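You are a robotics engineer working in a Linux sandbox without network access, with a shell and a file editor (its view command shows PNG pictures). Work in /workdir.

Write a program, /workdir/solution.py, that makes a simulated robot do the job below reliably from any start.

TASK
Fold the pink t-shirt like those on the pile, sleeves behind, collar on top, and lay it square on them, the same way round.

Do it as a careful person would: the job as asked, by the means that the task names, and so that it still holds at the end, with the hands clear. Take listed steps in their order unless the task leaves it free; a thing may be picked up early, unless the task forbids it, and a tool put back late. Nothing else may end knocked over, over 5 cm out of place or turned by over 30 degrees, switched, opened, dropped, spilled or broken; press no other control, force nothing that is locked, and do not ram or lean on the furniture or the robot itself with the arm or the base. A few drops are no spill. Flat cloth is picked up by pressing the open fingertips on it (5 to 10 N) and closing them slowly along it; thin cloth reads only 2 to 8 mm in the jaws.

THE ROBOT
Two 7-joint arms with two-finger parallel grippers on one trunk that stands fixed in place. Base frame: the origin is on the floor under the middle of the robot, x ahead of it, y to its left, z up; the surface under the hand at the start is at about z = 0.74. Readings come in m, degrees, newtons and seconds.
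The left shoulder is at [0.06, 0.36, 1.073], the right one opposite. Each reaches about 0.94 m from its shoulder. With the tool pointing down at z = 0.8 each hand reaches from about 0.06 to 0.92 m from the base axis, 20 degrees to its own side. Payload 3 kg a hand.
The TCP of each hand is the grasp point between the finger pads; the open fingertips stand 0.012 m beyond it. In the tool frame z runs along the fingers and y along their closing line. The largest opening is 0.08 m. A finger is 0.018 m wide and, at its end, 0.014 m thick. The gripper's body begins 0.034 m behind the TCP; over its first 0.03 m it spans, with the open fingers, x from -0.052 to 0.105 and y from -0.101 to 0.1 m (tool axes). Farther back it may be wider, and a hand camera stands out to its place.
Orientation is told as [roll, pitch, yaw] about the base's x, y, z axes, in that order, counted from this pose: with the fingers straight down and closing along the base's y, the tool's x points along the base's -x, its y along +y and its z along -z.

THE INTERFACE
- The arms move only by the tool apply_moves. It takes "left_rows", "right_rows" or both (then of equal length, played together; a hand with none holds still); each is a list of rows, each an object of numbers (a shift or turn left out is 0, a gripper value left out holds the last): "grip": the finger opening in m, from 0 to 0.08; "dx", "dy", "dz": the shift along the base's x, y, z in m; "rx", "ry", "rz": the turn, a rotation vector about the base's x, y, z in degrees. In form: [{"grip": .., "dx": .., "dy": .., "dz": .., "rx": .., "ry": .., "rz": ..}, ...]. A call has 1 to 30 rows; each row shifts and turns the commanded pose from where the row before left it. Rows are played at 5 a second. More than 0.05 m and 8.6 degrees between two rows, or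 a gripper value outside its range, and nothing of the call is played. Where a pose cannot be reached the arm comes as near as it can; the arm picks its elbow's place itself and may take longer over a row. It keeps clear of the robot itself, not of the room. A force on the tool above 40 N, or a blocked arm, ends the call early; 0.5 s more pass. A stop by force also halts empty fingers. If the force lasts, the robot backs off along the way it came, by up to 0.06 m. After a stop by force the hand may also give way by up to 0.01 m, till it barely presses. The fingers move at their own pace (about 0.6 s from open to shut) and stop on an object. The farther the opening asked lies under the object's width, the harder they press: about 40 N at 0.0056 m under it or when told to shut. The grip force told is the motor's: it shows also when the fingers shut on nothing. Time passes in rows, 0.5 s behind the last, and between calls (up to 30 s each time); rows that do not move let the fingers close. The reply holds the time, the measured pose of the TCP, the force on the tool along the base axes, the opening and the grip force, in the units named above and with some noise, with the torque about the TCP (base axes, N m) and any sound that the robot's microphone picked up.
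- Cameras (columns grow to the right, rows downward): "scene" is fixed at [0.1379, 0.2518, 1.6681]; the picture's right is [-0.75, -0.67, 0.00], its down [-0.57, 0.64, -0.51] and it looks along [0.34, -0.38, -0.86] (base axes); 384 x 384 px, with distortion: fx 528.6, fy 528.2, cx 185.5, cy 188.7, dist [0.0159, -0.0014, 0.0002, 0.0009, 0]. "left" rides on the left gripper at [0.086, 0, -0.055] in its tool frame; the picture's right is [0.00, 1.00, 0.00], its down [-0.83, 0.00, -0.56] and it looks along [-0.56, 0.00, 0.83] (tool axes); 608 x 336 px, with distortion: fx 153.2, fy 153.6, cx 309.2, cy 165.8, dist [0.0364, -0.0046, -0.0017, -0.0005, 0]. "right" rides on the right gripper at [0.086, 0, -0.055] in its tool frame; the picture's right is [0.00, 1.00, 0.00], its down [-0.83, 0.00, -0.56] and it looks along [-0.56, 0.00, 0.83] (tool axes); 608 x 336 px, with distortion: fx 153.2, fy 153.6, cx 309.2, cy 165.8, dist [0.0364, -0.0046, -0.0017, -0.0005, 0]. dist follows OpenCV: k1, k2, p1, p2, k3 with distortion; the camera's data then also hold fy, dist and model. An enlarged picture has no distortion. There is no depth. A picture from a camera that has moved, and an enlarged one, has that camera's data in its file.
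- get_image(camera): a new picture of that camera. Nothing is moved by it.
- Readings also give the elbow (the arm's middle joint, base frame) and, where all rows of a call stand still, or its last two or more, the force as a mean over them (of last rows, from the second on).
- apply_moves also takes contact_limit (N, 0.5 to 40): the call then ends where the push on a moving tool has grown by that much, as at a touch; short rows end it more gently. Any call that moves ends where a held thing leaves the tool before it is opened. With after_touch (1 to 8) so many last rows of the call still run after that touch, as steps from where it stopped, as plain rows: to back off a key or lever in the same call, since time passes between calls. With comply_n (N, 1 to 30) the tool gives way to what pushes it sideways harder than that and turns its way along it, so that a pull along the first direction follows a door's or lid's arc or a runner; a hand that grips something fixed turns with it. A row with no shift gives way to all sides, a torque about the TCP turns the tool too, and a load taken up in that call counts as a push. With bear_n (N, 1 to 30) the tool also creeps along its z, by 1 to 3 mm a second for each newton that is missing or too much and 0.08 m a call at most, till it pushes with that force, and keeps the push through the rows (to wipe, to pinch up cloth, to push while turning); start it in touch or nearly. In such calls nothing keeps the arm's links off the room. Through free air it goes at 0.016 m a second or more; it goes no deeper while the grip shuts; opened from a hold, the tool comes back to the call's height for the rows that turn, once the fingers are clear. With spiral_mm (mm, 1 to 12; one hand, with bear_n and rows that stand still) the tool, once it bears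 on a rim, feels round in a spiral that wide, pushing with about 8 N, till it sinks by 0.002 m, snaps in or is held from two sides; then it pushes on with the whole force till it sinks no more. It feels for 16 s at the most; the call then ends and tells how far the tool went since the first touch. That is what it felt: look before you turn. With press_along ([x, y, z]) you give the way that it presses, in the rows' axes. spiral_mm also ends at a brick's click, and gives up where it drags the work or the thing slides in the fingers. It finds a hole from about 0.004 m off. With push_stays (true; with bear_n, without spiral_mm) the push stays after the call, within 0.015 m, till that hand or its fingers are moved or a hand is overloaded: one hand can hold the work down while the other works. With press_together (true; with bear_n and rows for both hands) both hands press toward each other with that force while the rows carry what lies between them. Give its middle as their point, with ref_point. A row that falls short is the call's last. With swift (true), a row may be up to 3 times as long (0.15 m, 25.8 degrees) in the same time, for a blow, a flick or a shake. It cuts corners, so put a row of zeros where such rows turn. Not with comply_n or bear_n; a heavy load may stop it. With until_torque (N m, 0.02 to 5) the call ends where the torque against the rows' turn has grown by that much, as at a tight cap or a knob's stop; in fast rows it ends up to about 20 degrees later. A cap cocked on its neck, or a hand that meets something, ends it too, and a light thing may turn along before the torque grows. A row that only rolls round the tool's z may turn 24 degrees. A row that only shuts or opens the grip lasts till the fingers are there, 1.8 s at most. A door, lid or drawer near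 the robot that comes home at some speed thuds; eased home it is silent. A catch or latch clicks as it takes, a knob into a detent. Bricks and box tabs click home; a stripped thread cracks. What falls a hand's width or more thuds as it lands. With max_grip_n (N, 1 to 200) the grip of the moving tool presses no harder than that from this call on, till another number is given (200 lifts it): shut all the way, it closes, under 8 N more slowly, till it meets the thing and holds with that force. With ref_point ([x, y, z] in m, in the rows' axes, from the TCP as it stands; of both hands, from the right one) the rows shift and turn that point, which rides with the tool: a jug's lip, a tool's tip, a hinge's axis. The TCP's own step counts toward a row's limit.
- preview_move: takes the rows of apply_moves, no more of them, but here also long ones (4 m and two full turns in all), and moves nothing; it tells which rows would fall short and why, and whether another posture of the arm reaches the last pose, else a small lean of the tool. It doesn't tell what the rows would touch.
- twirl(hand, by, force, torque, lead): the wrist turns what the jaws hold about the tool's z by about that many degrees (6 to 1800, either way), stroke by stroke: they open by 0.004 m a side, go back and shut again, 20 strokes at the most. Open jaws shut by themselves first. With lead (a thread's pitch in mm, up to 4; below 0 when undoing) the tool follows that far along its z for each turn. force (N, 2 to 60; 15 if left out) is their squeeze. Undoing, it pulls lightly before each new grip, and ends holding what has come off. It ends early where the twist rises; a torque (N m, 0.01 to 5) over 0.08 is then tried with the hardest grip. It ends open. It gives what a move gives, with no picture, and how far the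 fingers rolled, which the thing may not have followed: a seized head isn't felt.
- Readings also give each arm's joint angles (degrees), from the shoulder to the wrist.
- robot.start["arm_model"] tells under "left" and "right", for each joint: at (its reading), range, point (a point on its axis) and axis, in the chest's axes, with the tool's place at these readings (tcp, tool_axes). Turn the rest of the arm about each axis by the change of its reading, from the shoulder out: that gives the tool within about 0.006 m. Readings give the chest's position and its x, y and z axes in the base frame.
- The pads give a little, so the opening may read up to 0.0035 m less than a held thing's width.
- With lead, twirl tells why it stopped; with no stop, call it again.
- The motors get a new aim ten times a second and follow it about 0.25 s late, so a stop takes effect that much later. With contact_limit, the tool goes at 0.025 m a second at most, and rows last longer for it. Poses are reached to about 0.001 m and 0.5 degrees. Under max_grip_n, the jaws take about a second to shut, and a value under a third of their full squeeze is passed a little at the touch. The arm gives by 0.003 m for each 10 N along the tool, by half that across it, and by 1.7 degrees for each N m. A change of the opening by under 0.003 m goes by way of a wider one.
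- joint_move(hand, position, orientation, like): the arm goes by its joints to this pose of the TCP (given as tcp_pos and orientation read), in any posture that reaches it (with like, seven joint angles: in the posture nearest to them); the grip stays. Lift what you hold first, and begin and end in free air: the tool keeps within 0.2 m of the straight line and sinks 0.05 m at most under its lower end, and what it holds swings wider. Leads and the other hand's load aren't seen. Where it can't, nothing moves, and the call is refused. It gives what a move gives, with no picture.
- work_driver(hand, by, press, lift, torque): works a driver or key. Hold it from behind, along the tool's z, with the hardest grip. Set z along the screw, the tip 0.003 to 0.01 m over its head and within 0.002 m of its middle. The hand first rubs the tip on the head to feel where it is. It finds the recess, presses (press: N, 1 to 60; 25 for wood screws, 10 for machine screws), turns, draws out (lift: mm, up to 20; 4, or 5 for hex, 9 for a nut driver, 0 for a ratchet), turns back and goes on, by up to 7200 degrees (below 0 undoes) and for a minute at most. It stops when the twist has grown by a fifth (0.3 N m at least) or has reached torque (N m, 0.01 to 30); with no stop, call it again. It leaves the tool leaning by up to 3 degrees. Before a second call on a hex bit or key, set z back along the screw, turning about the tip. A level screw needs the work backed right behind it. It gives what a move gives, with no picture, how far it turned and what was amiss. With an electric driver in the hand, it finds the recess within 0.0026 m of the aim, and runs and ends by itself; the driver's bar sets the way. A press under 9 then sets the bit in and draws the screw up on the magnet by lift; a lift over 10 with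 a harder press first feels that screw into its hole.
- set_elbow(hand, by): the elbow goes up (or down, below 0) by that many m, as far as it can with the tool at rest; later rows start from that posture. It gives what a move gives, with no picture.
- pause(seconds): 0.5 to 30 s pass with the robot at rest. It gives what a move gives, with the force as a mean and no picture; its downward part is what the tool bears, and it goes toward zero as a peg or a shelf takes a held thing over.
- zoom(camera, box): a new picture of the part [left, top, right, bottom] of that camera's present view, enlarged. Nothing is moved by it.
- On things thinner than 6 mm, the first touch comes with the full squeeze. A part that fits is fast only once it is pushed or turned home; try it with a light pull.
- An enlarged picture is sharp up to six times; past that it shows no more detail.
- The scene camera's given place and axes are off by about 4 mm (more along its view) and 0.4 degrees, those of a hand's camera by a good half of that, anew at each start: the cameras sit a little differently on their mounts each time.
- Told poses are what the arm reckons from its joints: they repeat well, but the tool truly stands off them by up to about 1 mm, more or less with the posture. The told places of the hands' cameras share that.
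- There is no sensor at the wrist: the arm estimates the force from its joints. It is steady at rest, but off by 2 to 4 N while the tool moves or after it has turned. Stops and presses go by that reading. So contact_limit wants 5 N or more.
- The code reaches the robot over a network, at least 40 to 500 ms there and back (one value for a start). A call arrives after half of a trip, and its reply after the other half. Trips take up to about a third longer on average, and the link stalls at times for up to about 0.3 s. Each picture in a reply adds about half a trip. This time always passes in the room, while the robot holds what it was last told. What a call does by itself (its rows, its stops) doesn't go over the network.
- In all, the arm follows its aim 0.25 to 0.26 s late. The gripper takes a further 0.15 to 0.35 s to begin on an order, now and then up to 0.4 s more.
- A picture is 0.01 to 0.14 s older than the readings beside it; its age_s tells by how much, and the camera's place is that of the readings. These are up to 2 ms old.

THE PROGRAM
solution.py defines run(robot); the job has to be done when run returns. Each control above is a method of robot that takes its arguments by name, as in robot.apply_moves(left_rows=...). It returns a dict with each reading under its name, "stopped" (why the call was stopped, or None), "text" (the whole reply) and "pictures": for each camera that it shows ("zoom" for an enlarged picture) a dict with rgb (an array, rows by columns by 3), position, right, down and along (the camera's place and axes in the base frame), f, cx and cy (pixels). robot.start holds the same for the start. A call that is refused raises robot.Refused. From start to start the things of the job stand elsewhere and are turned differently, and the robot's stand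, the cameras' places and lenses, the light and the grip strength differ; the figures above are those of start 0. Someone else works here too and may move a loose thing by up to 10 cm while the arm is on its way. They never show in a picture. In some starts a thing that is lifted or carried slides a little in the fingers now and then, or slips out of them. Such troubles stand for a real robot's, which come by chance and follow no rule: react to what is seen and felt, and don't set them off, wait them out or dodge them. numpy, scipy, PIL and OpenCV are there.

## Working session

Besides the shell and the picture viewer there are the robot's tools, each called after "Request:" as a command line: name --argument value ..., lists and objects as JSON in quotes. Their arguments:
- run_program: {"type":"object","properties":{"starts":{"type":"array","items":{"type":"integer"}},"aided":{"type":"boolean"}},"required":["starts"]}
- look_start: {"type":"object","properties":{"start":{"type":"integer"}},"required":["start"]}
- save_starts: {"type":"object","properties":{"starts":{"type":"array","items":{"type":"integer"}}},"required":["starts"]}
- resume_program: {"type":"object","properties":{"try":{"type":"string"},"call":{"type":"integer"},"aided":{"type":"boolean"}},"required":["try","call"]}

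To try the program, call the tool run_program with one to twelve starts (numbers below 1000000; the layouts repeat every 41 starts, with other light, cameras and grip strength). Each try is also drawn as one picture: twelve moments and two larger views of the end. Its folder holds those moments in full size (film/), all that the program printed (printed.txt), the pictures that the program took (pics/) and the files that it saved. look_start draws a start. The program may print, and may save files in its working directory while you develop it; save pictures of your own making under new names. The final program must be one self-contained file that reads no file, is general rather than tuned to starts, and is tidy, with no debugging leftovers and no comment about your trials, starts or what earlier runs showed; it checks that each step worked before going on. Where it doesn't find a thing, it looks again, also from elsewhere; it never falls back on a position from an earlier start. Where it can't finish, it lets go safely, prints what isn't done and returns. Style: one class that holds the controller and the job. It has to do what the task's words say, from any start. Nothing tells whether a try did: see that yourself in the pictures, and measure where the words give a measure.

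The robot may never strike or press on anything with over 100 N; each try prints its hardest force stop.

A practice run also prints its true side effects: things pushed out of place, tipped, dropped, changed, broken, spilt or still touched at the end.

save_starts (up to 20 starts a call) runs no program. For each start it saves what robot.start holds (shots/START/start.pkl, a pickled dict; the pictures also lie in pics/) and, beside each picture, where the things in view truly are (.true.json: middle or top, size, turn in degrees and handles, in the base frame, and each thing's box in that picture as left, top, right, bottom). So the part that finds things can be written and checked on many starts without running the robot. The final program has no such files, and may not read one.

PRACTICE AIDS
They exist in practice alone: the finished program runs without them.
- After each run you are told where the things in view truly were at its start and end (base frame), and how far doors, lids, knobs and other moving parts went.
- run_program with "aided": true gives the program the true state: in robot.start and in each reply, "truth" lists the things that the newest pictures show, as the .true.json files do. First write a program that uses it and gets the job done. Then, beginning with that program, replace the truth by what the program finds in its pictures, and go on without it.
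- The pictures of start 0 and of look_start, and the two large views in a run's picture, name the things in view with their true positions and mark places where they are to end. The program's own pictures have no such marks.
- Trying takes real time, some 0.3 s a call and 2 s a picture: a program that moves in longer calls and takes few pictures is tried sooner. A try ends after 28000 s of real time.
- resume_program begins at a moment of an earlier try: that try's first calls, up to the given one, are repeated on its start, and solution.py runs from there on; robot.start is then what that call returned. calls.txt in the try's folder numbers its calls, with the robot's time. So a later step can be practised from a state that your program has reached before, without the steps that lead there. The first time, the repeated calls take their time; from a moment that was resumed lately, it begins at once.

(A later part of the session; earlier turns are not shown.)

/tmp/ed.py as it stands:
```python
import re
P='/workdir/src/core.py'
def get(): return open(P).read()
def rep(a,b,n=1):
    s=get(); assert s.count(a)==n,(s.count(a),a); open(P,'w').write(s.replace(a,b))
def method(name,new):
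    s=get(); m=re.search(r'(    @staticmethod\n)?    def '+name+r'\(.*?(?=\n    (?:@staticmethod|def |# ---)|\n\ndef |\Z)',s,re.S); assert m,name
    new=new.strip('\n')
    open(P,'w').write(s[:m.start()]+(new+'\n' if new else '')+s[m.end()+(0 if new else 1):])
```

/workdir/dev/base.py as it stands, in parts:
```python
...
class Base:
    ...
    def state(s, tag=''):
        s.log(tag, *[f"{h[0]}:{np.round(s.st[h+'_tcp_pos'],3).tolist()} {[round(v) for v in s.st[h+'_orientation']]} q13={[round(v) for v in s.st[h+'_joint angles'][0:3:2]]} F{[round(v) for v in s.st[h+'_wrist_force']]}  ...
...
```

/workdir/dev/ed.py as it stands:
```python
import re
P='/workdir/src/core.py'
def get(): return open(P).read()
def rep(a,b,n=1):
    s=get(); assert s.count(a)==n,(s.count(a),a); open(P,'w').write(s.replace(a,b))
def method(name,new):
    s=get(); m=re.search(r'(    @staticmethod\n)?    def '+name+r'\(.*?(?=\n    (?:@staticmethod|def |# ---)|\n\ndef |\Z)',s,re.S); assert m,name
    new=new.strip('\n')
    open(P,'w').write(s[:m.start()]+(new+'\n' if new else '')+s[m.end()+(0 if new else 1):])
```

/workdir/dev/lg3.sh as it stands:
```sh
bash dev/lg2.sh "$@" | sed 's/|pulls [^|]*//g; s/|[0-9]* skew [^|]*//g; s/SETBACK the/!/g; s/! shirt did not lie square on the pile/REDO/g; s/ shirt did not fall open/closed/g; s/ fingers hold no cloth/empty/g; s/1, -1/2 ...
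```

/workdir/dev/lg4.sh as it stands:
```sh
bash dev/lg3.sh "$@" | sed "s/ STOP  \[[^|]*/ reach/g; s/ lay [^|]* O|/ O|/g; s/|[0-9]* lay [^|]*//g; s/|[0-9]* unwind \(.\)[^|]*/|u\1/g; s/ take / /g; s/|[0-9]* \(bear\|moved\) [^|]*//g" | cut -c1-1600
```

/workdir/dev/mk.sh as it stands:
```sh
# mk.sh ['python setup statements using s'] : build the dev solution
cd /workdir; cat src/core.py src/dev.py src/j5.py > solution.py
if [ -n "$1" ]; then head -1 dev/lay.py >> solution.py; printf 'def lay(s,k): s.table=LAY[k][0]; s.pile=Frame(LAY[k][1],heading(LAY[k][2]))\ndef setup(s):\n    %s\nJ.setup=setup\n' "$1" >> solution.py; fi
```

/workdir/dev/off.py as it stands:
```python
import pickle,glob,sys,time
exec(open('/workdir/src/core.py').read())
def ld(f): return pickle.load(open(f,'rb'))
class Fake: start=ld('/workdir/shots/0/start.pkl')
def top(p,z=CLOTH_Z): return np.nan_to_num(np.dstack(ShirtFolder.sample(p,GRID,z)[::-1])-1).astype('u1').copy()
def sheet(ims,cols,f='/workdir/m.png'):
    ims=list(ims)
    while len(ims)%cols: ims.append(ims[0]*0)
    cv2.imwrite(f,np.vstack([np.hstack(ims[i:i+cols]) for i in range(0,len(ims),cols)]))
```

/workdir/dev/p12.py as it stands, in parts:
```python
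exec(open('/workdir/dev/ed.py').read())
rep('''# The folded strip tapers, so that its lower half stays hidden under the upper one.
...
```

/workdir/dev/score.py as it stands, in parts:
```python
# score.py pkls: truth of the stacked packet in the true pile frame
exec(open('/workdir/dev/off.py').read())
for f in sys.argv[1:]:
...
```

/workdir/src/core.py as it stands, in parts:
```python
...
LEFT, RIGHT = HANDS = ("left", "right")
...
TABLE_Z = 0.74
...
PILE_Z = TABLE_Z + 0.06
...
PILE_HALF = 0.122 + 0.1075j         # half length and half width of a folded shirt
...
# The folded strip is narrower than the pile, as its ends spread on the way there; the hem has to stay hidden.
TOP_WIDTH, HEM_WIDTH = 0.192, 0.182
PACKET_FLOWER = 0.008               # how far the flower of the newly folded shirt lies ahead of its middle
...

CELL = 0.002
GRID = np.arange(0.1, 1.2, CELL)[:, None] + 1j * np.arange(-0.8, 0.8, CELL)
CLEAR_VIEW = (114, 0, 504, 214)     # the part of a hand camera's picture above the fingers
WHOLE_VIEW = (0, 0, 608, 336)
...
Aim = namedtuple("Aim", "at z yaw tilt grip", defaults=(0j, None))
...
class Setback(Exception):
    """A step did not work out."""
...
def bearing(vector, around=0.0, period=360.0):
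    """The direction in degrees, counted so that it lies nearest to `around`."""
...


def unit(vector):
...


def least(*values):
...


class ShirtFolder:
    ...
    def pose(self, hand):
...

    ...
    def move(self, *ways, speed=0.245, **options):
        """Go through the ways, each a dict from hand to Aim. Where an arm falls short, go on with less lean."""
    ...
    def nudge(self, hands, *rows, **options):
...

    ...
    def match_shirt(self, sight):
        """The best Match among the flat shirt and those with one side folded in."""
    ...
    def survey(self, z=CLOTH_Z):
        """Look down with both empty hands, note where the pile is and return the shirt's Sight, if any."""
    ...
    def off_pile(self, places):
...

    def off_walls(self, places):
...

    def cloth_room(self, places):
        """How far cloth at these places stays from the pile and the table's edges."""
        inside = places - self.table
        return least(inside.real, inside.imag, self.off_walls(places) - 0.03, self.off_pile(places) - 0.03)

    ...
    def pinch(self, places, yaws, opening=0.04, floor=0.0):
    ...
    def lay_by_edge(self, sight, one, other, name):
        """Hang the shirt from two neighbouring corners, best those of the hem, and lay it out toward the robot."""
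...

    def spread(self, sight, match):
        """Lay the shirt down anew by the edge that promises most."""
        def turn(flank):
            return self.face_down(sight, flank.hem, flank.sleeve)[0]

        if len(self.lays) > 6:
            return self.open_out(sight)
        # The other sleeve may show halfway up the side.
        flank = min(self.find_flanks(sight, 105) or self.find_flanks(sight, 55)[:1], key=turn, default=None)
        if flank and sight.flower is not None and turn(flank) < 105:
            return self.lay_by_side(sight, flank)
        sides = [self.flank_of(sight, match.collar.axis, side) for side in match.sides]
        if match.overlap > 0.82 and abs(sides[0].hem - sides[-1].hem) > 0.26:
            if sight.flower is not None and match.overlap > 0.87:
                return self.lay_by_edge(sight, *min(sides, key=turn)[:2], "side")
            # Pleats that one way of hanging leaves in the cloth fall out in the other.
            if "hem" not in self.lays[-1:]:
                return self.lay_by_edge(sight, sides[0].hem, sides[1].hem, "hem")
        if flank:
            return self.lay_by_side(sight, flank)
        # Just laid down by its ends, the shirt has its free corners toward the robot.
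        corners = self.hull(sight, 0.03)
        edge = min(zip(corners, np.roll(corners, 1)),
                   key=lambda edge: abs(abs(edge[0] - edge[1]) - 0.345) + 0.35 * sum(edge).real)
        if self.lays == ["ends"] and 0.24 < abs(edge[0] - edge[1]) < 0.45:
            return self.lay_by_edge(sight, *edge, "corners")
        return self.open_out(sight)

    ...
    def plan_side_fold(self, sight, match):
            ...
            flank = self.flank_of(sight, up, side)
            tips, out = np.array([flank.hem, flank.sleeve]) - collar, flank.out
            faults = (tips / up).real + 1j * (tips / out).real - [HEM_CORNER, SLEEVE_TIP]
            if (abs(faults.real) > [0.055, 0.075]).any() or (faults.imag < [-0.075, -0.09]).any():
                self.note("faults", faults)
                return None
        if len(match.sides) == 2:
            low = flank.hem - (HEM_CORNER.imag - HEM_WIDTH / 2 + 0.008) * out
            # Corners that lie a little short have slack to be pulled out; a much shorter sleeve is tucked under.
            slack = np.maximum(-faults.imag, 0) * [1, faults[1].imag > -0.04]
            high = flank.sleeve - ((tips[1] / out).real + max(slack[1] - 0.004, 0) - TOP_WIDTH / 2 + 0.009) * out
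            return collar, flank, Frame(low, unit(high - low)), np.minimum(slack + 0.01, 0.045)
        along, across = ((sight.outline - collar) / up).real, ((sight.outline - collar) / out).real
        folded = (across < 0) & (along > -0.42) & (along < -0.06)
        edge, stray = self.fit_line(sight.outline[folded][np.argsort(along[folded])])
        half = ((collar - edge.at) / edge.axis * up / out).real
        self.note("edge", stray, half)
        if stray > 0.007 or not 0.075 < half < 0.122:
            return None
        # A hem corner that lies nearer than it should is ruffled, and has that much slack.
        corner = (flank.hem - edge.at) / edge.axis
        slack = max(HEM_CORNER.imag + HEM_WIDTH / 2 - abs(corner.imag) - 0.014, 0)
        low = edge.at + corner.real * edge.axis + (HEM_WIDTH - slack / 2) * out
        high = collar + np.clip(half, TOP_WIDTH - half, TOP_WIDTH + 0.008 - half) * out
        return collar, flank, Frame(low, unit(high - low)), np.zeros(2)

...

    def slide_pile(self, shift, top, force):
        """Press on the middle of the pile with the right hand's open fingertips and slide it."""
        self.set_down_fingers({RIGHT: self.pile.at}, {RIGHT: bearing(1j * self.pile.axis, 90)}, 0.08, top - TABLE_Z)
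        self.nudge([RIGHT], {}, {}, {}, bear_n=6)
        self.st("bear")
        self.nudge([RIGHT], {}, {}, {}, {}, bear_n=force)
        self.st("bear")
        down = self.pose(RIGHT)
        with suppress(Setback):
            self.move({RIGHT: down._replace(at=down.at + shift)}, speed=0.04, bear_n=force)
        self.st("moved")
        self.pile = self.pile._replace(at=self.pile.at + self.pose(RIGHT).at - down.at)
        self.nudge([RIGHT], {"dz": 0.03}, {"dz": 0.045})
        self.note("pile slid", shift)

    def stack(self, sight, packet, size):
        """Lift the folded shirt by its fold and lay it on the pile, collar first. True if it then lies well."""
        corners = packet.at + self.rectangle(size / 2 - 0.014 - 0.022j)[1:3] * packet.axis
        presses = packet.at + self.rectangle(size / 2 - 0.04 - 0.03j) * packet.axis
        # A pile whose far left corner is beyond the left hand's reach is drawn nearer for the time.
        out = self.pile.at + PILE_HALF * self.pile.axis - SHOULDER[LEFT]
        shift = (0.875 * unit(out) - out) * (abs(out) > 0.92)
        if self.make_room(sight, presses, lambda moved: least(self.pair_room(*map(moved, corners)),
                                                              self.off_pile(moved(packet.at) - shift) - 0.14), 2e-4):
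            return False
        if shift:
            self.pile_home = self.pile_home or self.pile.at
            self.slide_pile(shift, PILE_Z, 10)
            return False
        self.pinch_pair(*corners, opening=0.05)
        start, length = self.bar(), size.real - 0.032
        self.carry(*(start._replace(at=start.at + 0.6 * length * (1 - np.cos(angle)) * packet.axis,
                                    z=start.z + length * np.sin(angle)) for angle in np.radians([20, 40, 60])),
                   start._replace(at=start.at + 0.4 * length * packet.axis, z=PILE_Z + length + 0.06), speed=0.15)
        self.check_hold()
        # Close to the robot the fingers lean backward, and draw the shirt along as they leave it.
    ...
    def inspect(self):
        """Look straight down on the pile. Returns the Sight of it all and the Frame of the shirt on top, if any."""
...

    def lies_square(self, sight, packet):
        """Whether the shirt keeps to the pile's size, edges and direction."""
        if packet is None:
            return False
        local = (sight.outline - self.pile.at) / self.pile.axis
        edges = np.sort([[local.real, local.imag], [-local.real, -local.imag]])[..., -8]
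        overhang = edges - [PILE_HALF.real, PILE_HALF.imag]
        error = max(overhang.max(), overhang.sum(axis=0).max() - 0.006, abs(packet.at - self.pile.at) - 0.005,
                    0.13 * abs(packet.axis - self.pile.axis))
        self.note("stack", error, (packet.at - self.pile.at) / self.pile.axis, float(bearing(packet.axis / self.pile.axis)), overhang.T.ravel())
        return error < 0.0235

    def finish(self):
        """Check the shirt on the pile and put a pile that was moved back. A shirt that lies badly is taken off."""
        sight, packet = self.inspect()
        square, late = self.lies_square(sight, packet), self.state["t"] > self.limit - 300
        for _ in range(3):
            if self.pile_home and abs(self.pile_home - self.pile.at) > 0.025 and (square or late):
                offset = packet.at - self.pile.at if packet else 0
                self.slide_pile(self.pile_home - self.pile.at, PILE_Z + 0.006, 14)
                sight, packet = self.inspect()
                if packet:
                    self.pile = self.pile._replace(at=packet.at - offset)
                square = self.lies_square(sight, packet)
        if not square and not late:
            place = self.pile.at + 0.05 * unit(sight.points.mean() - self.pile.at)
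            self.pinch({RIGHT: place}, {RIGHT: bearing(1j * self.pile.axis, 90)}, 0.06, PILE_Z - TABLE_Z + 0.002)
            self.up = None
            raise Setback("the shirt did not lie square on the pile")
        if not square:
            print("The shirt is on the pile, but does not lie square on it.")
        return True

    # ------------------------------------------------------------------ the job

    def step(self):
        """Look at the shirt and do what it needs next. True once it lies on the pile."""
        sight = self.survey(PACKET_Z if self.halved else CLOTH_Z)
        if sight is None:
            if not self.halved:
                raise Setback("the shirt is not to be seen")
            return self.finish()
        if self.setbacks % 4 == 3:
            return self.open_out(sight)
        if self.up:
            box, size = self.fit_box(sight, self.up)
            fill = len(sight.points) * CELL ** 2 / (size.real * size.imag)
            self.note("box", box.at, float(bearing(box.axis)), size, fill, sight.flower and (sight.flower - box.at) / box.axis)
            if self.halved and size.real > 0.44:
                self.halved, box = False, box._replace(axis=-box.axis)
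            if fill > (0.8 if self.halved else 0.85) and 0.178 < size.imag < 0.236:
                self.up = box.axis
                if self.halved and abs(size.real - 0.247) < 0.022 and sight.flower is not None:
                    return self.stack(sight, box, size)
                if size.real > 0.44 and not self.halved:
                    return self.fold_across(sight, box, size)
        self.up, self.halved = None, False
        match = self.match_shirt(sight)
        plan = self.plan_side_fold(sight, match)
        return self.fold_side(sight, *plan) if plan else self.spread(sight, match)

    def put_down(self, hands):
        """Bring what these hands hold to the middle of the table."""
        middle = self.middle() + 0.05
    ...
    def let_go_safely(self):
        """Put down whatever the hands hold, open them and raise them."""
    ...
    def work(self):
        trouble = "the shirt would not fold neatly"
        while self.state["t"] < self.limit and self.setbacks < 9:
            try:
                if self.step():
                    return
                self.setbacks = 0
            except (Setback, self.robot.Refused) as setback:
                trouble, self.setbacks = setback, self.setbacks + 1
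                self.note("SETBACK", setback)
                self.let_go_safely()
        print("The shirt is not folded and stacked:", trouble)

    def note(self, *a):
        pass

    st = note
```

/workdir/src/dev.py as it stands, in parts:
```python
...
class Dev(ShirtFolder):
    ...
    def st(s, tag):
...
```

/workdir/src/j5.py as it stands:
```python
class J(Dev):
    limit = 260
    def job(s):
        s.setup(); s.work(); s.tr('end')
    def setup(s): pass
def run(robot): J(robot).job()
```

```bash
cd /workdir && python - <<'E'
exec(open('dev/ed.py').read())
method('slide_pile','''
    def slide_pile(self, shift, top=PILE_Z, force=12):
        """Press on the middle of the pile with a corner of the right hand's shut fingertips and slide it."""
        aim, down = Aim(self.pile.at, top + 0.014, 45, np.radians(15) + 0j, 0.0), [0, 0, -1]
        self.move(*({RIGHT: aim._replace(z=aim.z + height)} for height in (0.11, 0.03, 0.02)))
        self.move({RIGHT: aim}, contact_limit=7)
        for push in (force / 2, force):
            self.nudge([RIGHT], {}, {}, {}, {}, bear_n=push, press_along=down)
        self.st("bear")
        start = self.pose(RIGHT)
        with suppress(Setback):
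            self.move({RIGHT: start._replace(at=start.at + shift)}, speed=0.06, bear_n=force, press_along=down)
        self.st("moved")
        self.pile = self.pile._replace(at=self.pile.at + self.pose(RIGHT).at - start.at)
        self.nudge([RIGHT], {"dz": 0.03}, {"dz": 0.045})
        self.note("pile slid", shift)

    def pile_astray(self):
        """The shift that takes a pile that was drawn nearer back to its place; 0 if it stands there."""
        shift = (self.pile_home or self.pile.at) - self.pile.at
        return shift if abs(shift) > 0.025 else 0
''')
rep("self.slide_pile(shift, PILE_Z, 10)","self.slide_pile(shift)")
rep("shift = (0.875 * unit(out) - out) * (abs(out) > 0.92)","shift = (0.89 * unit(out) - out) * (abs(out) > 0.91)")
method('lies_square','''
    def misfit_on_pile(self, sight, packet):
        """By how much the shirt strays from the pile's size, edges and direction."""
        if packet is None:
            return np.inf
        local = (sight.outline - self.pile.at) / self.pile.axis
        edges = np.sort([[local.real, local.imag], [-local.real, -local.imag]])[..., -8]
        overhang = edges - [PILE_HALF.real, PILE_HALF.imag]
        error = max(overhang.max(), overhang.sum(axis=0).max() - 0.006, abs(packet.at - self.pile.at) - 0.008,
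                    0.11 * abs(packet.axis - self.pile.axis))
        self.note("stack", error, (packet.at - self.pile.at) / self.pile.axis, float(bearing(packet.axis / self.pile.axis)), overhang.T.ravel())
        return error
''')
method('finish','''
    def finish(self):
        """Check the shirt on the pile and put a pile that was moved back. A shirt that lies badly is taken off."""
        sight, packet = self.inspect()
        time_left = self.limit - self.state["t"]
        # While there is ample time to begin anew, only a shirt well within the tolerance is left lying.
        square = self.misfit_on_pile(sight, packet) < np.interp(time_left, [600, 1100], [0.024, 0.0185])
        for _ in range(3):
            if self.pile_astray() and (square or time_left < 300):
                offset = packet.at - self.pile.at if packet else 0
                self.slide_pile(self.pile_astray(), PILE_Z + 0.006, 20)
                sight, packet = self.inspect()
                if packet:
                    self.pile = self.pile._replace(at=packet.at - offset)
                square = self.misfit_on_pile(sight, packet) < 0.024
        if not square and time_left >= 300:
            place = self.pile.at + 0.05 * unit(sight.points.mean() - self.pile.at)
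            self.pinch({RIGHT: place}, {RIGHT: bearing(1j * self.pile.axis, 90)}, 0.06, PILE_Z - TABLE_Z + 0.002)
            self.up = None
            raise Setback("the shirt did not lie square on the pile")
        if not square:
            print("The shirt is on the pile, but does not lie square on it.")
        if self.pile_astray():
            print("The pile is not back in its place.")
        return True
''')
rep('''        print("The shirt is not folded and stacked:", trouble)
''','''        print("The shirt is not folded and stacked:", trouble)
        if self.pile_home and self.pile_astray():
            with suppress(Setback, self.robot.Refused):
                self.survey()
                self.slide_pile(self.pile_astray())
            self.let_go_safely()
''')
rep('''        inside = places - self.table
        return least(inside.real, inside.imag, self.off_walls(places) - 0.03, self.off_pile(places) - 0.03)''',
'''        inside, gap = places - self.table, self.off_pile(places)
        return least(inside.real, inside.imag, self.off_walls(places) - 0.03, gap - 0.03, 5 * gap - 0.09)''')
rep('''"""How far cloth at these places stays from the pile and the table's edges."""''','''"""How far cloth at these places stays from the table's edges and, which counts more, from the pile."""''')
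rep('''        self.up, self.halved = None, False
        match = self.match_shirt(sight)
''','''        match = self.match_shirt(sight)
        # Sliding the shirt into place for a fold ruffles it a little, which is no reason to begin anew.
        if self.up and self.slides:
            match = match._replace(overlap=match.overlap + 0.022)
        self.up, self.halved = None, False
''')
rep('''            if sight.flower is not None and match.overlap > 0.87:
                return self.lay_by_edge(sight, *min(sides, key=turn)[:2], "side")
            # Pleats that one way of hanging leaves in the cloth fall out in the other.
            if "hem" not in self.lays[-1:]:
''','''            # Pleats that one way of hanging leaves in the cloth fall out in the other.
            hung_by_hem = "hem" in self.lays[-1:]
            if match.overlap > 0.87 and (hung_by_hem or sight.flower is not None):
                return self.lay_by_edge(sight, *min(sides, key=turn)[:2], "side")
            if not hung_by_hem:
''')
rep("TOP_WIDTH, HEM_WIDTH = 0.192, 0.182","TOP_WIDTH, HEM_WIDTH = 0.188, 0.183")
rep('''            # Corners that lie a little short have slack to be pulled out; a much shorter sleeve is tucked under.
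            slack = np.maximum(-faults.imag, 0) * [1, faults[1].imag > -0.04]
            high = flank.sleeve - ((tips[1] / out).real + max(slack[1] - 0.004, 0) - TOP_WIDTH / 2 + 0.009) * out
''','''            # Corners that lie a little short have slack to be pulled out, unless a sleeve droops or is tucked under.
            slack = np.maximum(-faults.imag, 0) * [1, "side" in self.lays[-1:] and faults[1].imag > -0.04]
            high = flank.sleeve - ((tips[1] / out).real + slack[1] - TOP_WIDTH / 2 + 0.007) * out
''')
rep("0.075 < half < 0.122","0.075 < half < 0.111")
E
grep -n "limit" src/core.py | grep self.limit; python dev/e27.py ends,hem runs/038_start110/v{17,19,21,25,30}_*pkl runs/038_start108/v{10,12,16}_*pkl
```

```text
1040:        time_left = self.limit - self.state["t"]
1117:        while self.state["t"] < self.limit and self.setbacks < 9:
```

View /workdir/m.png

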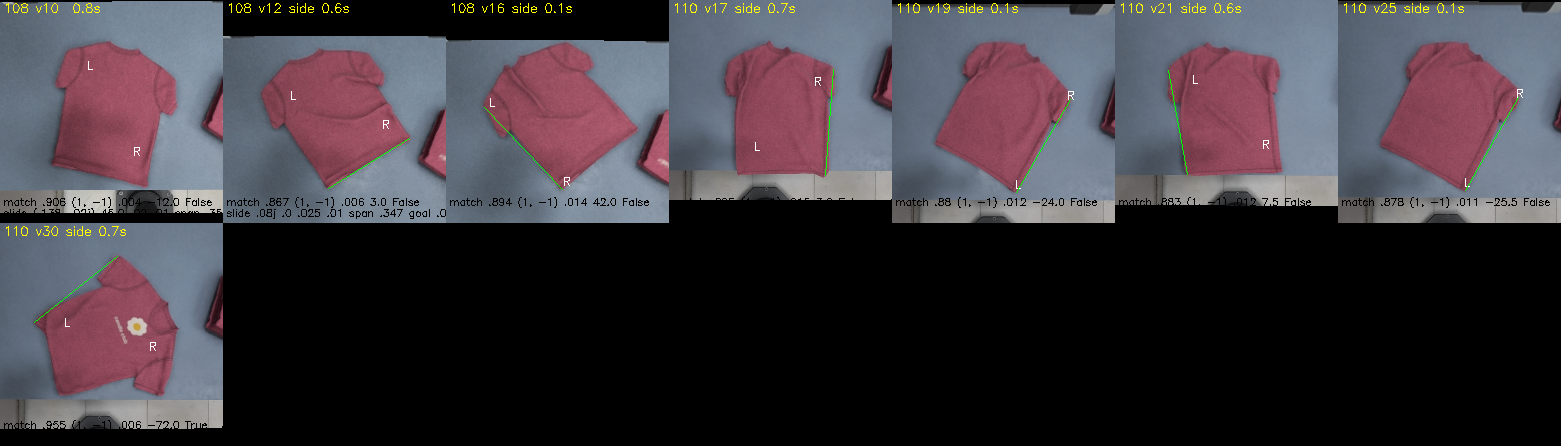

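```bash
cd /workdir && python - <<'E'
exec(open('dev/ed.py').read())
rep('''            hung_by_hem = "hem" in self.lays[-1:]
            if match.overlap > 0.87 and (hung_by_hem or sight.flower is not None):
                return self.lay_by_edge(sight, *min(sides, key=turn)[:2], "side")
            if not hung_by_hem:
                return self.lay_by_edge(sight, sides[0].hem, sides[1].hem, "hem")
''','''            if "hem" in self.lays[-1:] or (sight.flower is not None and match.overlap > 0.87):
                return self.lay_by_edge(sight, *min(sides, key=turn)[:2], "side")
            return self.lay_by_edge(sight, sides[0].hem, sides[1].hem, "hem")
''')
rep("self.limit","TIME_LIMIT",2)
rep('''
CELL = 0.002
''','''
TIME_LIMIT = 1500

CELL = 0.002
''')
s=open('src/j5.py').read().replace("    def setup(s): pass","    def setup(s): pass\n    def step(s): return s.robot.t > s.limit or super().step()")
open('src/j5.py','w').write(s)
E
cp src/core.py src/core_043.py; bash dev/mk.sh 's.limit=470'; d=runs/032_start24; python dev/fake.py $d/v03*r.pkl $d/v{01,04,06,08,10,12,14,16}*l.pkl 2>&1 | tail -5 | cut -c1-200
```

```text
[71 t=128 w=5] pinch l:[0.3605,0.188,0.7533] [0,0,-94] q[2,0,0,49] F[0,0,0] o=0.003 r:[0.3334,0.0369,0.7533] [0,0,86] q[15,5,0,58] F[0,0,0] o=0.003
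[77 t=139 w=5] survey v16 area 0.045 table (0.228-0.61j) pile (0.422-0.228j) -4.0
[77 t=139 w=5] box (0.686+0.087j) -6.645 (0.244+0.205j) 0.908 (0.011-0.002j)
[80 t=145 w=5] pinch l:[0.5882,0.1795,0.7533] [0,-1,-97] q[2,0,0,49] F[0,0,0] o=0.003 r:[0.5695,0.0192,0.7533] [0,-1,83] q[15,5,0,58] F[0,0,0] o=0.003
[88 t=162 w=5] stack 0.006 (-0.013+0.003j) 1.689 [-0.008 -0.012 -0.009 -0.002]
```

Request:
run_program --starts '[336,221,144,145,148,151,149,217,246,248,224,249]' --aided true

```text
start 336: the program ran to its end; ended at 239 s after 106 calls; force stops 0; side effects: none; picture: runs/043_start336/film.png
truly, at the start (base frame, m): pink t-shirt middle [0.621, -0.025, 0.765], its own corners (two of the hem, then the upper outer ends) [[0.535, -0.027, 0.742], [0.619, -0.058, 0.754], [0.597, 0.074, 0.741], [0.606, -0.099, 0.741]], the middle of its top edge [0.686, 0.063, 0.743], 19% lying open; folded pink t-shirt middle [0.72, -0.419, 0.792], turned -66.0 degrees; folded pink t-shirt middle [0.726, -0.424, 0.771], turned -65.0 degrees; folded pink t-shirt middle [0.729, -0.416, 0.75], turned -67.0 degrees
truly, at the end (base frame, m): pink t-shirt middle [0.697, -0.42, 0.814], its own corners (two of the hem, then the upper outer ends) [[0.774, -0.363, 0.813], [0.787, -0.435, 0.811], [0.736, -0.373, 0.824], [0.694, -0.359, 0.811]], the middle of its top edge [0.812, -0.359, 0.804], 30% lying open; folded pink t-shirt middle [0.706, -0.405, 0.792], turned -66.0 degrees; folded pink t-shirt middle [0.712, -0.411, 0.771], turned -65.0 degrees; folded pink t-shirt middle [0.715, -0.403, 0.75], turned -67.0 degrees

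start 221: the program ran to its end; ended at 248 s after 106 calls; force stops 0; side effects: none; picture: runs/043_start221/film.png
truly, at the start (base frame, m): pink t-shirt middle [0.634, 0.033, 0.765], its own corners (two of the hem, then the upper outer ends) [[0.554, 0.064, 0.742], [0.62, 0.003, 0.754], [0.65, 0.134, 0.741], [0.592, -0.029, 0.741]], the middle of its top edge [0.728, 0.089, 0.743], 19% lying open; folded pink t-shirt middle [0.632, -0.379, 0.792], turned -86.0 degrees; folded pink t-shirt middle [0.639, -0.382, 0.771], turned -85.0 degrees; folded pink t-shirt middle [0.644, -0.377, 0.75], turned -88.0 degrees
truly, at the end (base frame, m): pink t-shirt middle [0.617, -0.367, 0.816], its own corners (two of the hem, then the upper outer ends) [[0.698, -0.322, 0.813], [0.697, -0.414, 0.813], [0.676, -0.344, 0.83], [0.611, -0.303, 0.823]], the middle of its top edge [0.736, -0.35, 0.804], 29% lying open; folded pink t-shirt middle [0.621, -0.367, 0.792], turned -86.0 degrees; folded pink t-shirt middle [0.627, -0.37, 0.771], turned -85.0 degrees; folded pink t-shirt middle [0.633, -0.366, 0.75], turned -88.0 degrees

start 144: the program ran to its end; ended at 243 s after 107 calls; force stops 0; side effects: none; picture: runs/043_start144/film.png
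truly, at the start (base frame, m): pink t-shirt middle [0.563, 0.059, 0.765], its own corners (two of the hem, then the upper outer ends) [[0.479, 0.075, 0.742], [0.555, 0.027, 0.754], [0.56, 0.161, 0.741], [0.534, -0.01, 0.741]], the middle of its top edge [0.645, 0.133, 0.743], 19% lying open; folded pink t-shirt middle [0.644, -0.366, 0.792], turned -113.0 degrees; folded pink t-shirt middle [0.643, -0.374, 0.771], turned -112.0 degrees; folded pink t-shirt middle [0.651, -0.368, 0.75], turned -114.0 degrees
truly, at the end (base frame, m): pink t-shirt middle [0.633, -0.355, 0.813], its own corners (two of the hem, then the upper outer ends) [[0.783, -0.323, 0.804], [0.674, -0.476, 0.809], [0.689, -0.35, 0.818], [0.661, -0.365, 0.807]], the middle of its top edge [0.735, -0.403, 0.803], 30% lying open; folded pink t-shirt middle [0.625, -0.348, 0.792], turned -114.0 degrees; folded pink t-shirt middle [0.625, -0.355, 0.771], turned -113.0 degrees; folded pink t-shirt middle [0.633, -0.35, 0.75], turned -116.0 degrees

start 145: the program ran to its end; ended at 238 s after 106 calls; force stops 0; side effects: none; picture: runs/043_start145/film.png
truly, at the start (base frame, m): pink t-shirt middle [0.617, 0.022, 0.765], its own corners (two of the hem, then the upper outer ends) [[0.532, 0.009, 0.742], [0.62, -0.011, 0.754], [0.581, 0.117, 0.741], [0.612, -0.053, 0.741]], the middle of its top edge [0.671, 0.118, 0.743], 19% lying open; folded pink t-shirt middle [0.728, -0.348, 0.792], turned -79.0 degrees; folded pink t-shirt middle [0.735, -0.348, 0.771], turned -78.0 degrees; folded pink t-shirt middle [0.739, -0.341, 0.75], turned -81.0 degrees
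truly, at the end (base frame, m): pink t-shirt middle [0.707, -0.332, 0.815], its own corners (two of the hem, then the upper outer ends) [[0.779, -0.301, 0.811], [0.783, -0.354, 0.813], [0.759, -0.29, 0.824], [0.741, -0.286, 0.814]], the middle of its top edge [0.829, -0.307, 0.792], 28% lying open; folded pink t-shirt middle [0.702, -0.326, 0.792], turned -80.0 degrees; folded pink t-shirt middle [0.709, -0.327, 0.771], turned -79.0 degrees; folded pink t-shirt middle [0.713, -0.32, 0.75], turned -81.0 degrees

start 148: the program ran to its end; ended at 229 s after 106 calls; force stops 0; side effects: none; picture: runs/043_start148/film.png
truly, at the start (base frame, m): pink t-shirt middle [0.626, 0.021, 0.765], its own corners (two of the hem, then the upper outer ends) [[0.547, -0.011, 0.742], [0.637, -0.01, 0.754], [0.569, 0.106, 0.741], [0.639, -0.052, 0.741]], the middle of its top edge [0.656, 0.127, 0.743], 19% lying open; folded pink t-shirt middle [0.639, -0.418, 0.792], turned -90.0 degrees; folded pink t-shirt middle [0.644, -0.424, 0.771], turned -89.0 degrees; folded pink t-shirt middle [0.647, -0.42, 0.75], turned -92.0 degrees
truly, at the end (base frame, m): pink t-shirt middle [0.615, -0.411, 0.814], its own corners (two of the hem, then the upper outer ends) [[0.701, -0.395, 0.812], [0.681, -0.447, 0.814], [0.664, -0.377, 0.823], [0.653, -0.436, 0.807]], the middle of its top edge [0.748, -0.402, 0.804], 29% lying open; folded pink t-shirt middle [0.631, -0.41, 0.792], turned -90.0 degrees; folded pink t-shirt middle [0.635, -0.415, 0.771], turned -89.0 degrees; folded pink t-shirt middle [0.639, -0.412, 0.75], turned -92.0 degrees

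start 151: the program ran to its end; ended at 288 s after 114 calls; force stops 0; side effects: none; picture: runs/043_start151/film.png
truly, at the start (base frame, m): pink t-shirt middle [0.616, 0.011, 0.765], its own corners (two of the hem, then the upper outer ends) [[0.533, 0.034, 0.742], [0.605, -0.02, 0.754], [0.622, 0.113, 0.741], [0.581, -0.055, 0.741]], the middle of its top edge [0.704, 0.077, 0.743], 19% lying open; folded pink t-shirt middle [0.752, -0.408, 0.792], turned -110.0 degrees; folded pink t-shirt middle [0.752, -0.418, 0.771], turned -109.0 degrees; folded pink t-shirt middle [0.76, -0.412, 0.75], turned -112.0 degrees
truly, at the end (base frame, m): pink t-shirt middle [0.739, -0.396, 0.815], its own corners (two of the hem, then the upper outer ends) [[0.862, -0.391, 0.804], [0.786, -0.506, 0.81], [0.797, -0.406, 0.813], [0.764, -0.415, 0.807]], the middle of its top edge [0.862, -0.417, 0.803], 31% lying open; folded pink t-shirt middle [0.744, -0.399, 0.792], turned -111.0 degrees; folded pink t-shirt middle [0.744, -0.408, 0.771], turned -110.0 degrees; folded pink t-shirt middle [0.751, -0.403, 0.75], turned -112.0 degrees

start 149: the program ran to its end; ended at 235 s after 89 calls; force stops 0; side effects: none; picture: runs/043_start149/film.png
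truly, at the start (base frame, m): pink t-shirt middle [0.539, 0.007, 0.765], its own corners (two of the hem, then the upper outer ends) [[0.454, 0.018, 0.742], [0.533, -0.026, 0.754], [0.531, 0.109, 0.741], [0.514, -0.064, 0.741]], the middle of its top edge [0.617, 0.084, 0.743], 19% lying open; folded pink t-shirt middle [0.608, -0.239, 0.792], turned -117.0 degrees; folded pink t-shirt middle [0.607, -0.243, 0.771], turned -116.0 degrees; folded pink t-shirt middle [0.615, -0.239, 0.75], turned -119.0 degrees
truly, at the end (base frame, m): pink t-shirt middle [0.602, -0.241, 0.815], its own corners (two of the hem, then the upper outer ends) [[0.719, -0.241, 0.806], [0.641, -0.333, 0.815], [0.651, -0.25, 0.817], [0.664, -0.192, 0.816]], the middle of its top edge [0.714, -0.305, 0.801], 31% lying open; folded pink t-shirt middle [0.608, -0.239, 0.792], turned -117.0 degrees; folded pink t-shirt middle [0.607, -0.243, 0.771], turned -116.0 degrees; folded pink t-shirt middle [0.615, -0.239, 0.75], turned -119.0 degrees

start 217: the program ran to its end; ended at 204 s after 89 calls; force stops 0; side effects: none; picture: runs/043_start217/film.png
truly, at the start (base frame, m): pink t-shirt middle [0.523, -0.015, 0.765], its own corners (two of the hem, then the upper outer ends) [[0.437, -0.019, 0.742], [0.522, -0.048, 0.754], [0.496, 0.084, 0.741], [0.51, -0.089, 0.741]], the middle of its top edge [0.585, 0.075, 0.743], 19% lying open; folded pink t-shirt middle [0.536, -0.408, 0.792], turned -93.0 degrees; folded pink t-shirt middle [0.538, -0.416, 0.771], turned -92.0 degrees; folded pink t-shirt middle [0.544, -0.412, 0.75], turned -94.0 degrees
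truly, at the end (base frame, m): pink t-shirt middle [0.529, -0.415, 0.814], its own corners (two of the hem, then the upper outer ends) [[0.654, -0.387, 0.813], [0.595, -0.493, 0.817], [0.582, -0.399, 0.815], [0.545, -0.424, 0.807]], the middle of its top edge [0.647, -0.408, 0.811], 29% lying open; folded pink t-shirt middle [0.536, -0.408, 0.792], turned -93.0 degrees; folded pink t-shirt middle [0.538, -0.416, 0.771], turned -92.0 degrees; folded pink t-shirt middle [0.544, -0.412, 0.75], turned -94.0 degrees

start 246: the program ran to its end; ended at 238 s after 89 calls; force stops 0; side effects: none; picture: runs/043_start246/film.png
truly, at the start (base frame, m): pink t-shirt middle [0.51, 0.083, 0.765], its own corners (two of the hem, then the upper outer ends) [[0.428, 0.056, 0.742], [0.518, 0.051, 0.754], [0.459, 0.171, 0.741], [0.517, 0.008, 0.741]], the middle of its top edge [0.547, 0.186, 0.743], 19% lying open; folded pink t-shirt middle [0.464, -0.249, 0.792], turned -76.0 degrees; folded pink t-shirt middle [0.47, -0.249, 0.771], turned -75.0 degrees; folded pink t-shirt middle [0.475, -0.242, 0.75], turned -78.0 degrees
truly, at the end (base frame, m): pink t-shirt middle [0.452, -0.247, 0.814], its own corners (two of the hem, then the upper outer ends) [[0.562, -0.213, 0.812], [0.525, -0.261, 0.811], [0.474, -0.193, 0.821], [0.473, -0.208, 0.817]], the middle of its top edge [0.574, -0.211, 0.81], 29% lying open; folded pink t-shirt middle [0.464, -0.249, 0.792], turned -76.0 degrees; folded pink t-shirt middle [0.47, -0.249, 0.771], turned -75.0 degrees; folded pink t-shirt middle [0.475, -0.242, 0.75], turned -78.0 degrees

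start 248: the program ran to its end; ended at 194 s after 81 calls; force stops 0; side effects: none; picture: runs/043_start248/film.png
truly, at the start (base frame, m): pink t-shirt middle [0.449, -0.088, 0.765], its own corners (two of the hem, then the upper outer ends) [[0.365, -0.072, 0.742], [0.441, -0.12, 0.754], [0.446, 0.014, 0.741], [0.42, -0.157, 0.741]], the middle of its top edge [0.531, -0.015, 0.743], 19% lying open; folded pink t-shirt middle [0.475, -0.436, 0.792], turned -83.0 degrees; folded pink t-shirt middle [0.481, -0.436, 0.771], turned -82.0 degrees; folded pink t-shirt middle [0.486, -0.431, 0.75], turned -85.0 degrees
truly, at the end (base frame, m): pink t-shirt middle [0.469, -0.429, 0.815], its own corners (two of the hem, then the upper outer ends) [[0.568, -0.413, 0.812], [0.568, -0.477, 0.811], [0.495, -0.384, 0.829], [0.462, -0.387, 0.811]], the middle of its top edge [0.593, -0.405, 0.801], 29% lying open; folded pink t-shirt middle [0.475, -0.436, 0.792], turned -83.0 degrees; folded pink t-shirt middle [0.481, -0.436, 0.771], turned -82.0 degrees; folded pink t-shirt middle [0.486, -0.431, 0.75], turned -85.0 degrees

start 224: the program ran to its end; ended at 206 s after 81 calls; force stops 0; side effects: none; picture: runs/043_start224/film.png
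truly, at the start (base frame, m): pink t-shirt middle [0.445, 0.036, 0.765], its own corners (two of the hem, then the upper outer ends) [[0.359, 0.034, 0.742], [0.443, 0.003, 0.754], [0.421, 0.136, 0.741], [0.431, -0.037, 0.741]], the middle of its top edge [0.51, 0.125, 0.743], 19% lying open; folded pink t-shirt middle [0.407, -0.331, 0.792], turned -93.0 degrees; folded pink t-shirt middle [0.409, -0.339, 0.771], turned -92.0 degrees; folded pink t-shirt middle [0.415, -0.336, 0.75], turned -95.0 degrees
truly, at the end (base frame, m): pink t-shirt middle [0.401, -0.333, 0.815], its own corners (two of the hem, then the upper outer ends) [[0.512, -0.341, 0.816], [0.495, -0.395, 0.812], [0.443, -0.296, 0.821], [0.405, -0.285, 0.817]], the middle of its top edge [0.524, -0.346, 0.813], 26% lying open; folded pink t-shirt middle [0.407, -0.331, 0.792], turned -93.0 degrees; folded pink t-shirt middle [0.409, -0.339, 0.771], turned -92.0 degrees; folded pink t-shirt middle [0.415, -0.336, 0.75], turned -95.0 degrees

start 249: the program ran to its end; ended at 214 s after 82 calls; force stops 0; side effects: none; picture: runs/043_start249/film.png
truly, at the start (base frame, m): pink t-shirt middle [0.455, 0.027, 0.765], its own corners (two of the hem, then the upper outer ends) [[0.372, 0.051, 0.742], [0.444, -0.004, 0.754], [0.462, 0.129, 0.741], [0.419, -0.039, 0.741]], the middle of its top edge [0.544, 0.092, 0.743], 19% lying open; folded pink t-shirt middle [0.421, -0.374, 0.792], turned -82.0 degrees; folded pink t-shirt middle [0.428, -0.374, 0.771], turned -80.0 degrees; folded pink t-shirt middle [0.433, -0.367, 0.75], turned -83.0 degrees
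truly, at the end (base frame, m): pink t-shirt middle [0.43, -0.385, 0.814], its own corners (two of the hem, then the upper outer ends) [[0.543, -0.362, 0.807], [0.516, -0.41, 0.813], [0.468, -0.352, 0.822], [0.445, -0.336, 0.811]], the middle of its top edge [0.551, -0.381, 0.804], 27% lying open; folded pink t-shirt middle [0.417, -0.374, 0.792], turned -83.0 degrees; folded pink t-shirt middle [0.427, -0.374, 0.771], turned -81.0 degrees; folded pink t-shirt middle [0.432, -0.367, 0.75], turned -83.0 degrees
```

```bash
cd /workdir; bash dev/lg4.sh 043; python dev/score.py runs/043*/*check_stack*pkl
```

```text
== 144: 53 side|m .94 2 .008 60|m .933 -1, .008 58|box 60 .487+.199j .929|sl|box 179 .488+.197j .94|box  .248+.208j .928 .013-.009j|184 pile slid -.08+.073j|box  .247+.208j .929 .013-.009j|187 slide1 .04j -7.5 .025 .01 goal .04j -7.5 .025|box -6 .248+.208j .926 .015-.006j|229 stack .018 -.002-.001j .867 [.001 .002 .007 .017]|240 pile slid .075-.07j|242 stack .017 -.002-.001j -2.266 [-.01   .012  .013  .011]|
== 145: 50 side|m .943 2 .005 75|m .945 -1, .007 75|sl|m .968 -1, .006 88|box 89 .48+.2j .946|sl|box 163 .486+.199j .94|box -17 .253+.204j .901 .016-.003j|194 pile slid -.053+.04j|box -17 .253+.204j .9 .017-.003j|224 stack .006 .005+.004j 3.183 [ .006  .    -.003  .   ]|235 pile slid .05-.039j|237 stack .009 .005+.004j -3.949 [-.006  .005  .009 -.009]|
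== 148: 48 side|m .945 2 .005 73|m .957 -1, .005 73|sl|m .974 -1, .006 88|box 88 .474+.198j .949|sl|box 162 .482+.199j .948|box -21 .26+.203j .906 .02-.002j|187 pile slid -.054+.053j|box -22 .261+.203j .903 .02-.002j|217 stack .008 .002+.008j 3.262 [ .005  .008 -.003 -.   ]|227 pile slid .049-.051j|229 stack .006 .002+.008j .403 [ .005  .006  .001 -.003]|
== 149: 54 side|m .954 2 .006 69|m .959 -1, .007 67|sl|m .987 -1, .007 69|box 68 .468+.203j .928|sl|box 173 .477+.201j .931|box -9 .253+.207j .883 .015-.007j|234 stack .014 .004-.007j -1.365 [.005 .005 .004 .014]|
== 151: 57 side|m .947 2 .005 72|m .966 -1, .005 72|sl|m .976 -1, .006 85|box 86 .478+.203j .921|sl|box 160 .48+.203j .927|box -22 .248+.206j .872 .02+.005j|223 pile slid -.156+.132j|box -22 .248+.206j .871 .02+.004j|227 slide1 .04j 7.5 .025 .01 goal .04j 7.5 .025|box -14 .248+.205j .895 .02+.005j|272 stack .016 -.001+.014j 4.307 [.006 .001 .006 .016]|285 pile slid .152-.132j|288 stack .015 -.001+.014j 1.496 [.002 .001 .007 .015]|
== 217: 46 side|m .943 2 .005 52|m .935 -1, .005 52|sl|m .961 -1, .006 58|box 61 .494+.203j .912|sl|box -179 .495+.202j .914|box -3 .248+.213j .905 .007-.001j|204 stack .015 -.004+.002j 3.284 [.003 .001 .004 .015]|
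== 221: 49 m .808 -1, .029 -99.0|49 side|m .937 2 .006 72|m .931 -1, .006 70|sl|m .958 -1, .007 85|box 86 .483+.201j .944|sl|box 160 .488+.202j .933|box -18 .254+.208j .91 .019-.003j|200 pile slid -.027+.024j|box -18 .255+.208j .906 .019-.002j|236 stack .009 .009+.015j 3.776 [ .009  .001  .007 -.002]|246 pile slid .023-.022j|248 stack .015 .009+.015j -1.179 [ .006  .005  .015 -.008]|
== 224: 51 side|m .931 2 .006 52|m .94 -1, .006 51|box 50 .483+.191j .939|sl|box 162 .482+.193j .935|box -21 .244+.195j .921 .008-.009j|ur|206 stack .007 -.002-.004j -3.591 [ .003 -.002 -.018  .004]|
== 246: 53 side|m .956 2 .006 64|m .958 -1, .007 63|sl|m .977 -1, .006 63|box 63 .481+.2j .945|sl|box 176 .484+.2j .942|ul|box -2 .253+.204j .907 .014-.003j|237 stack .009 -.008+.006j 1.982 [-.001  .009 -.002  .003]|
== 248: 53 side|m .94 2 .006 48|m .945 -1, .006 48|box 46 .478+.207j .94|sl|box 165 .481+.208j .938|box -11 .248+.211j .899 .017-.004j|ur|193 stack .009 -.005+.016j 1.816 [-.003  .002  .007 -.002]|
== 249: 51 side|m .948 2 .004 48|m .969 -1, .005 46|box 49 .483+.201j .931|sl|box 176 .486+.202j .929|box -3 .24+.204j .923 .007-.013j|ur|214 stack .01 .004-.011j -1.837 [ .008 -.005 -.007  .01 ]|
== 336: 48 side|m .938 2 .005 72|m .949 -1, .008 72|sl|m .975 -1, .008 87|box 87 .481+.201j .939|sl|box 169 .485+.198j .949|box -10 .253+.209j .871 .017-.009j|191 pile slid -.052+.046j|box -10 .253+.209j .87 .017-.009j|226 stack .015 .001-.001j 4.329 [ .007  .002 -.002  .015]|236 pile slid .047-.043j|239 stack .007 .001-.001j -1.807 [.007 .004 .006 .001]|
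043_start144 NR -120, -91 FR  109,-115 FL  120, 114 NL -105, 100 neck  115,  -1 mid    1,  -2 top 0.838 pile est   -0,   2 0.0
043_start144 NR -107, -95 FR  113,-119 FL  135,  97 NL  -95,  96 neck  123,  -6 mid   10,  -3 top 0.835 pile est   21,  -4 0.0
043_start145 NR -110,-104 FR  121,-101 FL  108, 105 NL -117,  98 neck  122,   8 mid   -5,   1 top 0.836 pile est    0,   2 1.0
043_start145 NR -102,-105 FR  125,-111 FL  113,  97 NL  -98,  93 neck  128,  -3 mid    4,  -7 top 0.845 pile est   21, -21 1.0
043_start148 NR -127,-103 FR  116, -87 FL   99, 112 NL -129,  96 neck  116,  10 mid  -19,  -0 top 0.836 pile est   -4,  -4 1.0
043_start148 NR -126,-101 FR  119, -90 FL  102, 109 NL -121,  96 neck  117,   8 mid  -16,  -1 top 0.837 pile est    3,  -9 0.0
043_start149 NR -124,-104 FR  107,-128 FL  111, 105 NL -105, 106 neck  124, -11 mid   -4,  -5 top 0.835 pile est   -0,  -0 -1.0
043_start151 NR -120,-102 FR  104,-108 FL   99, 114 NL -118, 106 neck  115,  25 mid   -9,   2 top 0.839 pile est   -6,  -1 1.0
043_start151 NR -117,-101 FR  106,-109 FL  100, 114 NL -116, 103 neck  117,  25 mid   -6,   1 top 0.839 pile est    2,  -3 1.0
043_start217 NR -124, -99 FR  110,-104 FL   96, 107 NL -108, 103 neck  111,   6 mid   -7,  -7 top 0.832 pile est    0,  -4 -0.0
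043_start221 NR -122, -90 FR  114,-106 FL  108, 100 NL -115, 100 neck  112,  14 mid   -9,   4 top 0.845 pile est   -1,  -3 -1.0
043_start221 NR -107,-100 FR  117,-109 FL  111,  93 NL  -99, 108 neck  116,   9 mid   -4,   0 top 0.844 pile est    9, -12 -1.0
043_start224 NR -115, -89 FR  107,-103 FL  113,  83 NL -112,  85 neck  118,  -9 mid   -6,  -2 top 0.838 pile est   -4,   2 -1.0
043_start246 NR -127, -94 FR  112, -86 FL  102, 110 NL -114, 107 neck  116,  10 mid  -11,   5 top 0.834 pile est    1,   3 0.0
043_start248 NR -112, -92 FR  120, -83 FL  102, 110 NL -108, 107 neck  121,  16 mid   -5,   8 top 0.839 pile est    4,   1 1.0
043_start249 NR -103,-103 FR  125,-120 FL  113,  99 NL  -91,  92 neck  132, -23 mid   12, -13 top 0.836 pile est    7,  -4 1.0
043_start336 NR -127,-103 FR  114,-105 FL   86, 109 NL -123,  97 neck  110,   4 mid  -18,  -5 top 0.835 pile est   -5,  -5 1.0
043_start336 NR -126,-105 FR  118,-112 FL   87, 105 NL -118,  93 neck  116,  -1 mid  -14, -10 top 0.834 pile est    3, -18 1.0
```

```bash
cd /workdir && A=""; for d in runs/043_*; do A="$A $(ls $d/*check_stack*pkl | tail -1)@0.815"; done; python dev/big.py 4 0.34 0.0009 $A; grep -h -E "bear|moved" runs/043_start{144,145,151}/log.txt | sed 's/l:\[.*r:/r:/' | cut -c1-130
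```

```text
[75 t=181 w=1122] bear r:[0.6438,-0.3635,0.8126] [-11,-11,46] q[-9,7,-14,8] F[-3,0,11] o=0.0
[76 t=183 w=1129] moved r:[0.5657,-0.2922,0.8125] [-11,-11,46] q[9,-4,-17,0] F[1,-5,11] o=0.0
[103 t=236 w=1516] bear r:[0.5694,-0.2939,0.8237] [-11,-11,46] q[4,1,-20,3] F[-3,0,18] o=0.0
[104 t=239 w=1538] moved r:[0.6435,-0.36,0.8227] [-10,-11,46] q[-12,9,-16,9] F[-5,6,20] o=0.0
[82 t=191 w=1207] bear r:[0.7278,-0.3457,0.8124] [-11,-11,46] q[-6,6,-12,17] F[-3,-2,10] o=0.0
[83 t=193 w=1213] moved r:[0.677,-0.3067,0.8119] [-11,-10,46] q[1,3,-13,12] F[3,-5,11] o=0.0
[102 t=232 w=1538] bear r:[0.6791,-0.3068,0.8243] [-11,-11,46] q[-10,13,-27,14] F[-3,0,20] o=0.0
[103 t=234 w=1556] moved r:[0.7279,-0.3424,0.8216] [-11,-11,46] q[-15,15,-24,19] F[-8,5,22] o=0.0
[82 t=218 w=1427] bear r:[0.7436,-0.4069,0.8126] [-11,-11,46] q[-14,9,-12,19] F[-3,-1,11] o=0.0
[83 t=222 w=1440] moved r:[0.5895,-0.2744,0.8125] [-11,-11,46] q[9,-2,-17,3] F[6,-7,12] o=0.0
[110 t=280 w=1707] bear r:[0.5929,-0.2748,0.8226] [-11,-11,46] q[4,2,-22,5] F[-4,-3,19] o=0.0
[111 t=284 w=1743] moved r:[0.7455,-0.4022,0.8225] [-10,-11,46] q[-16,12,-15,21] F[-6,5,19] o=0.0
```

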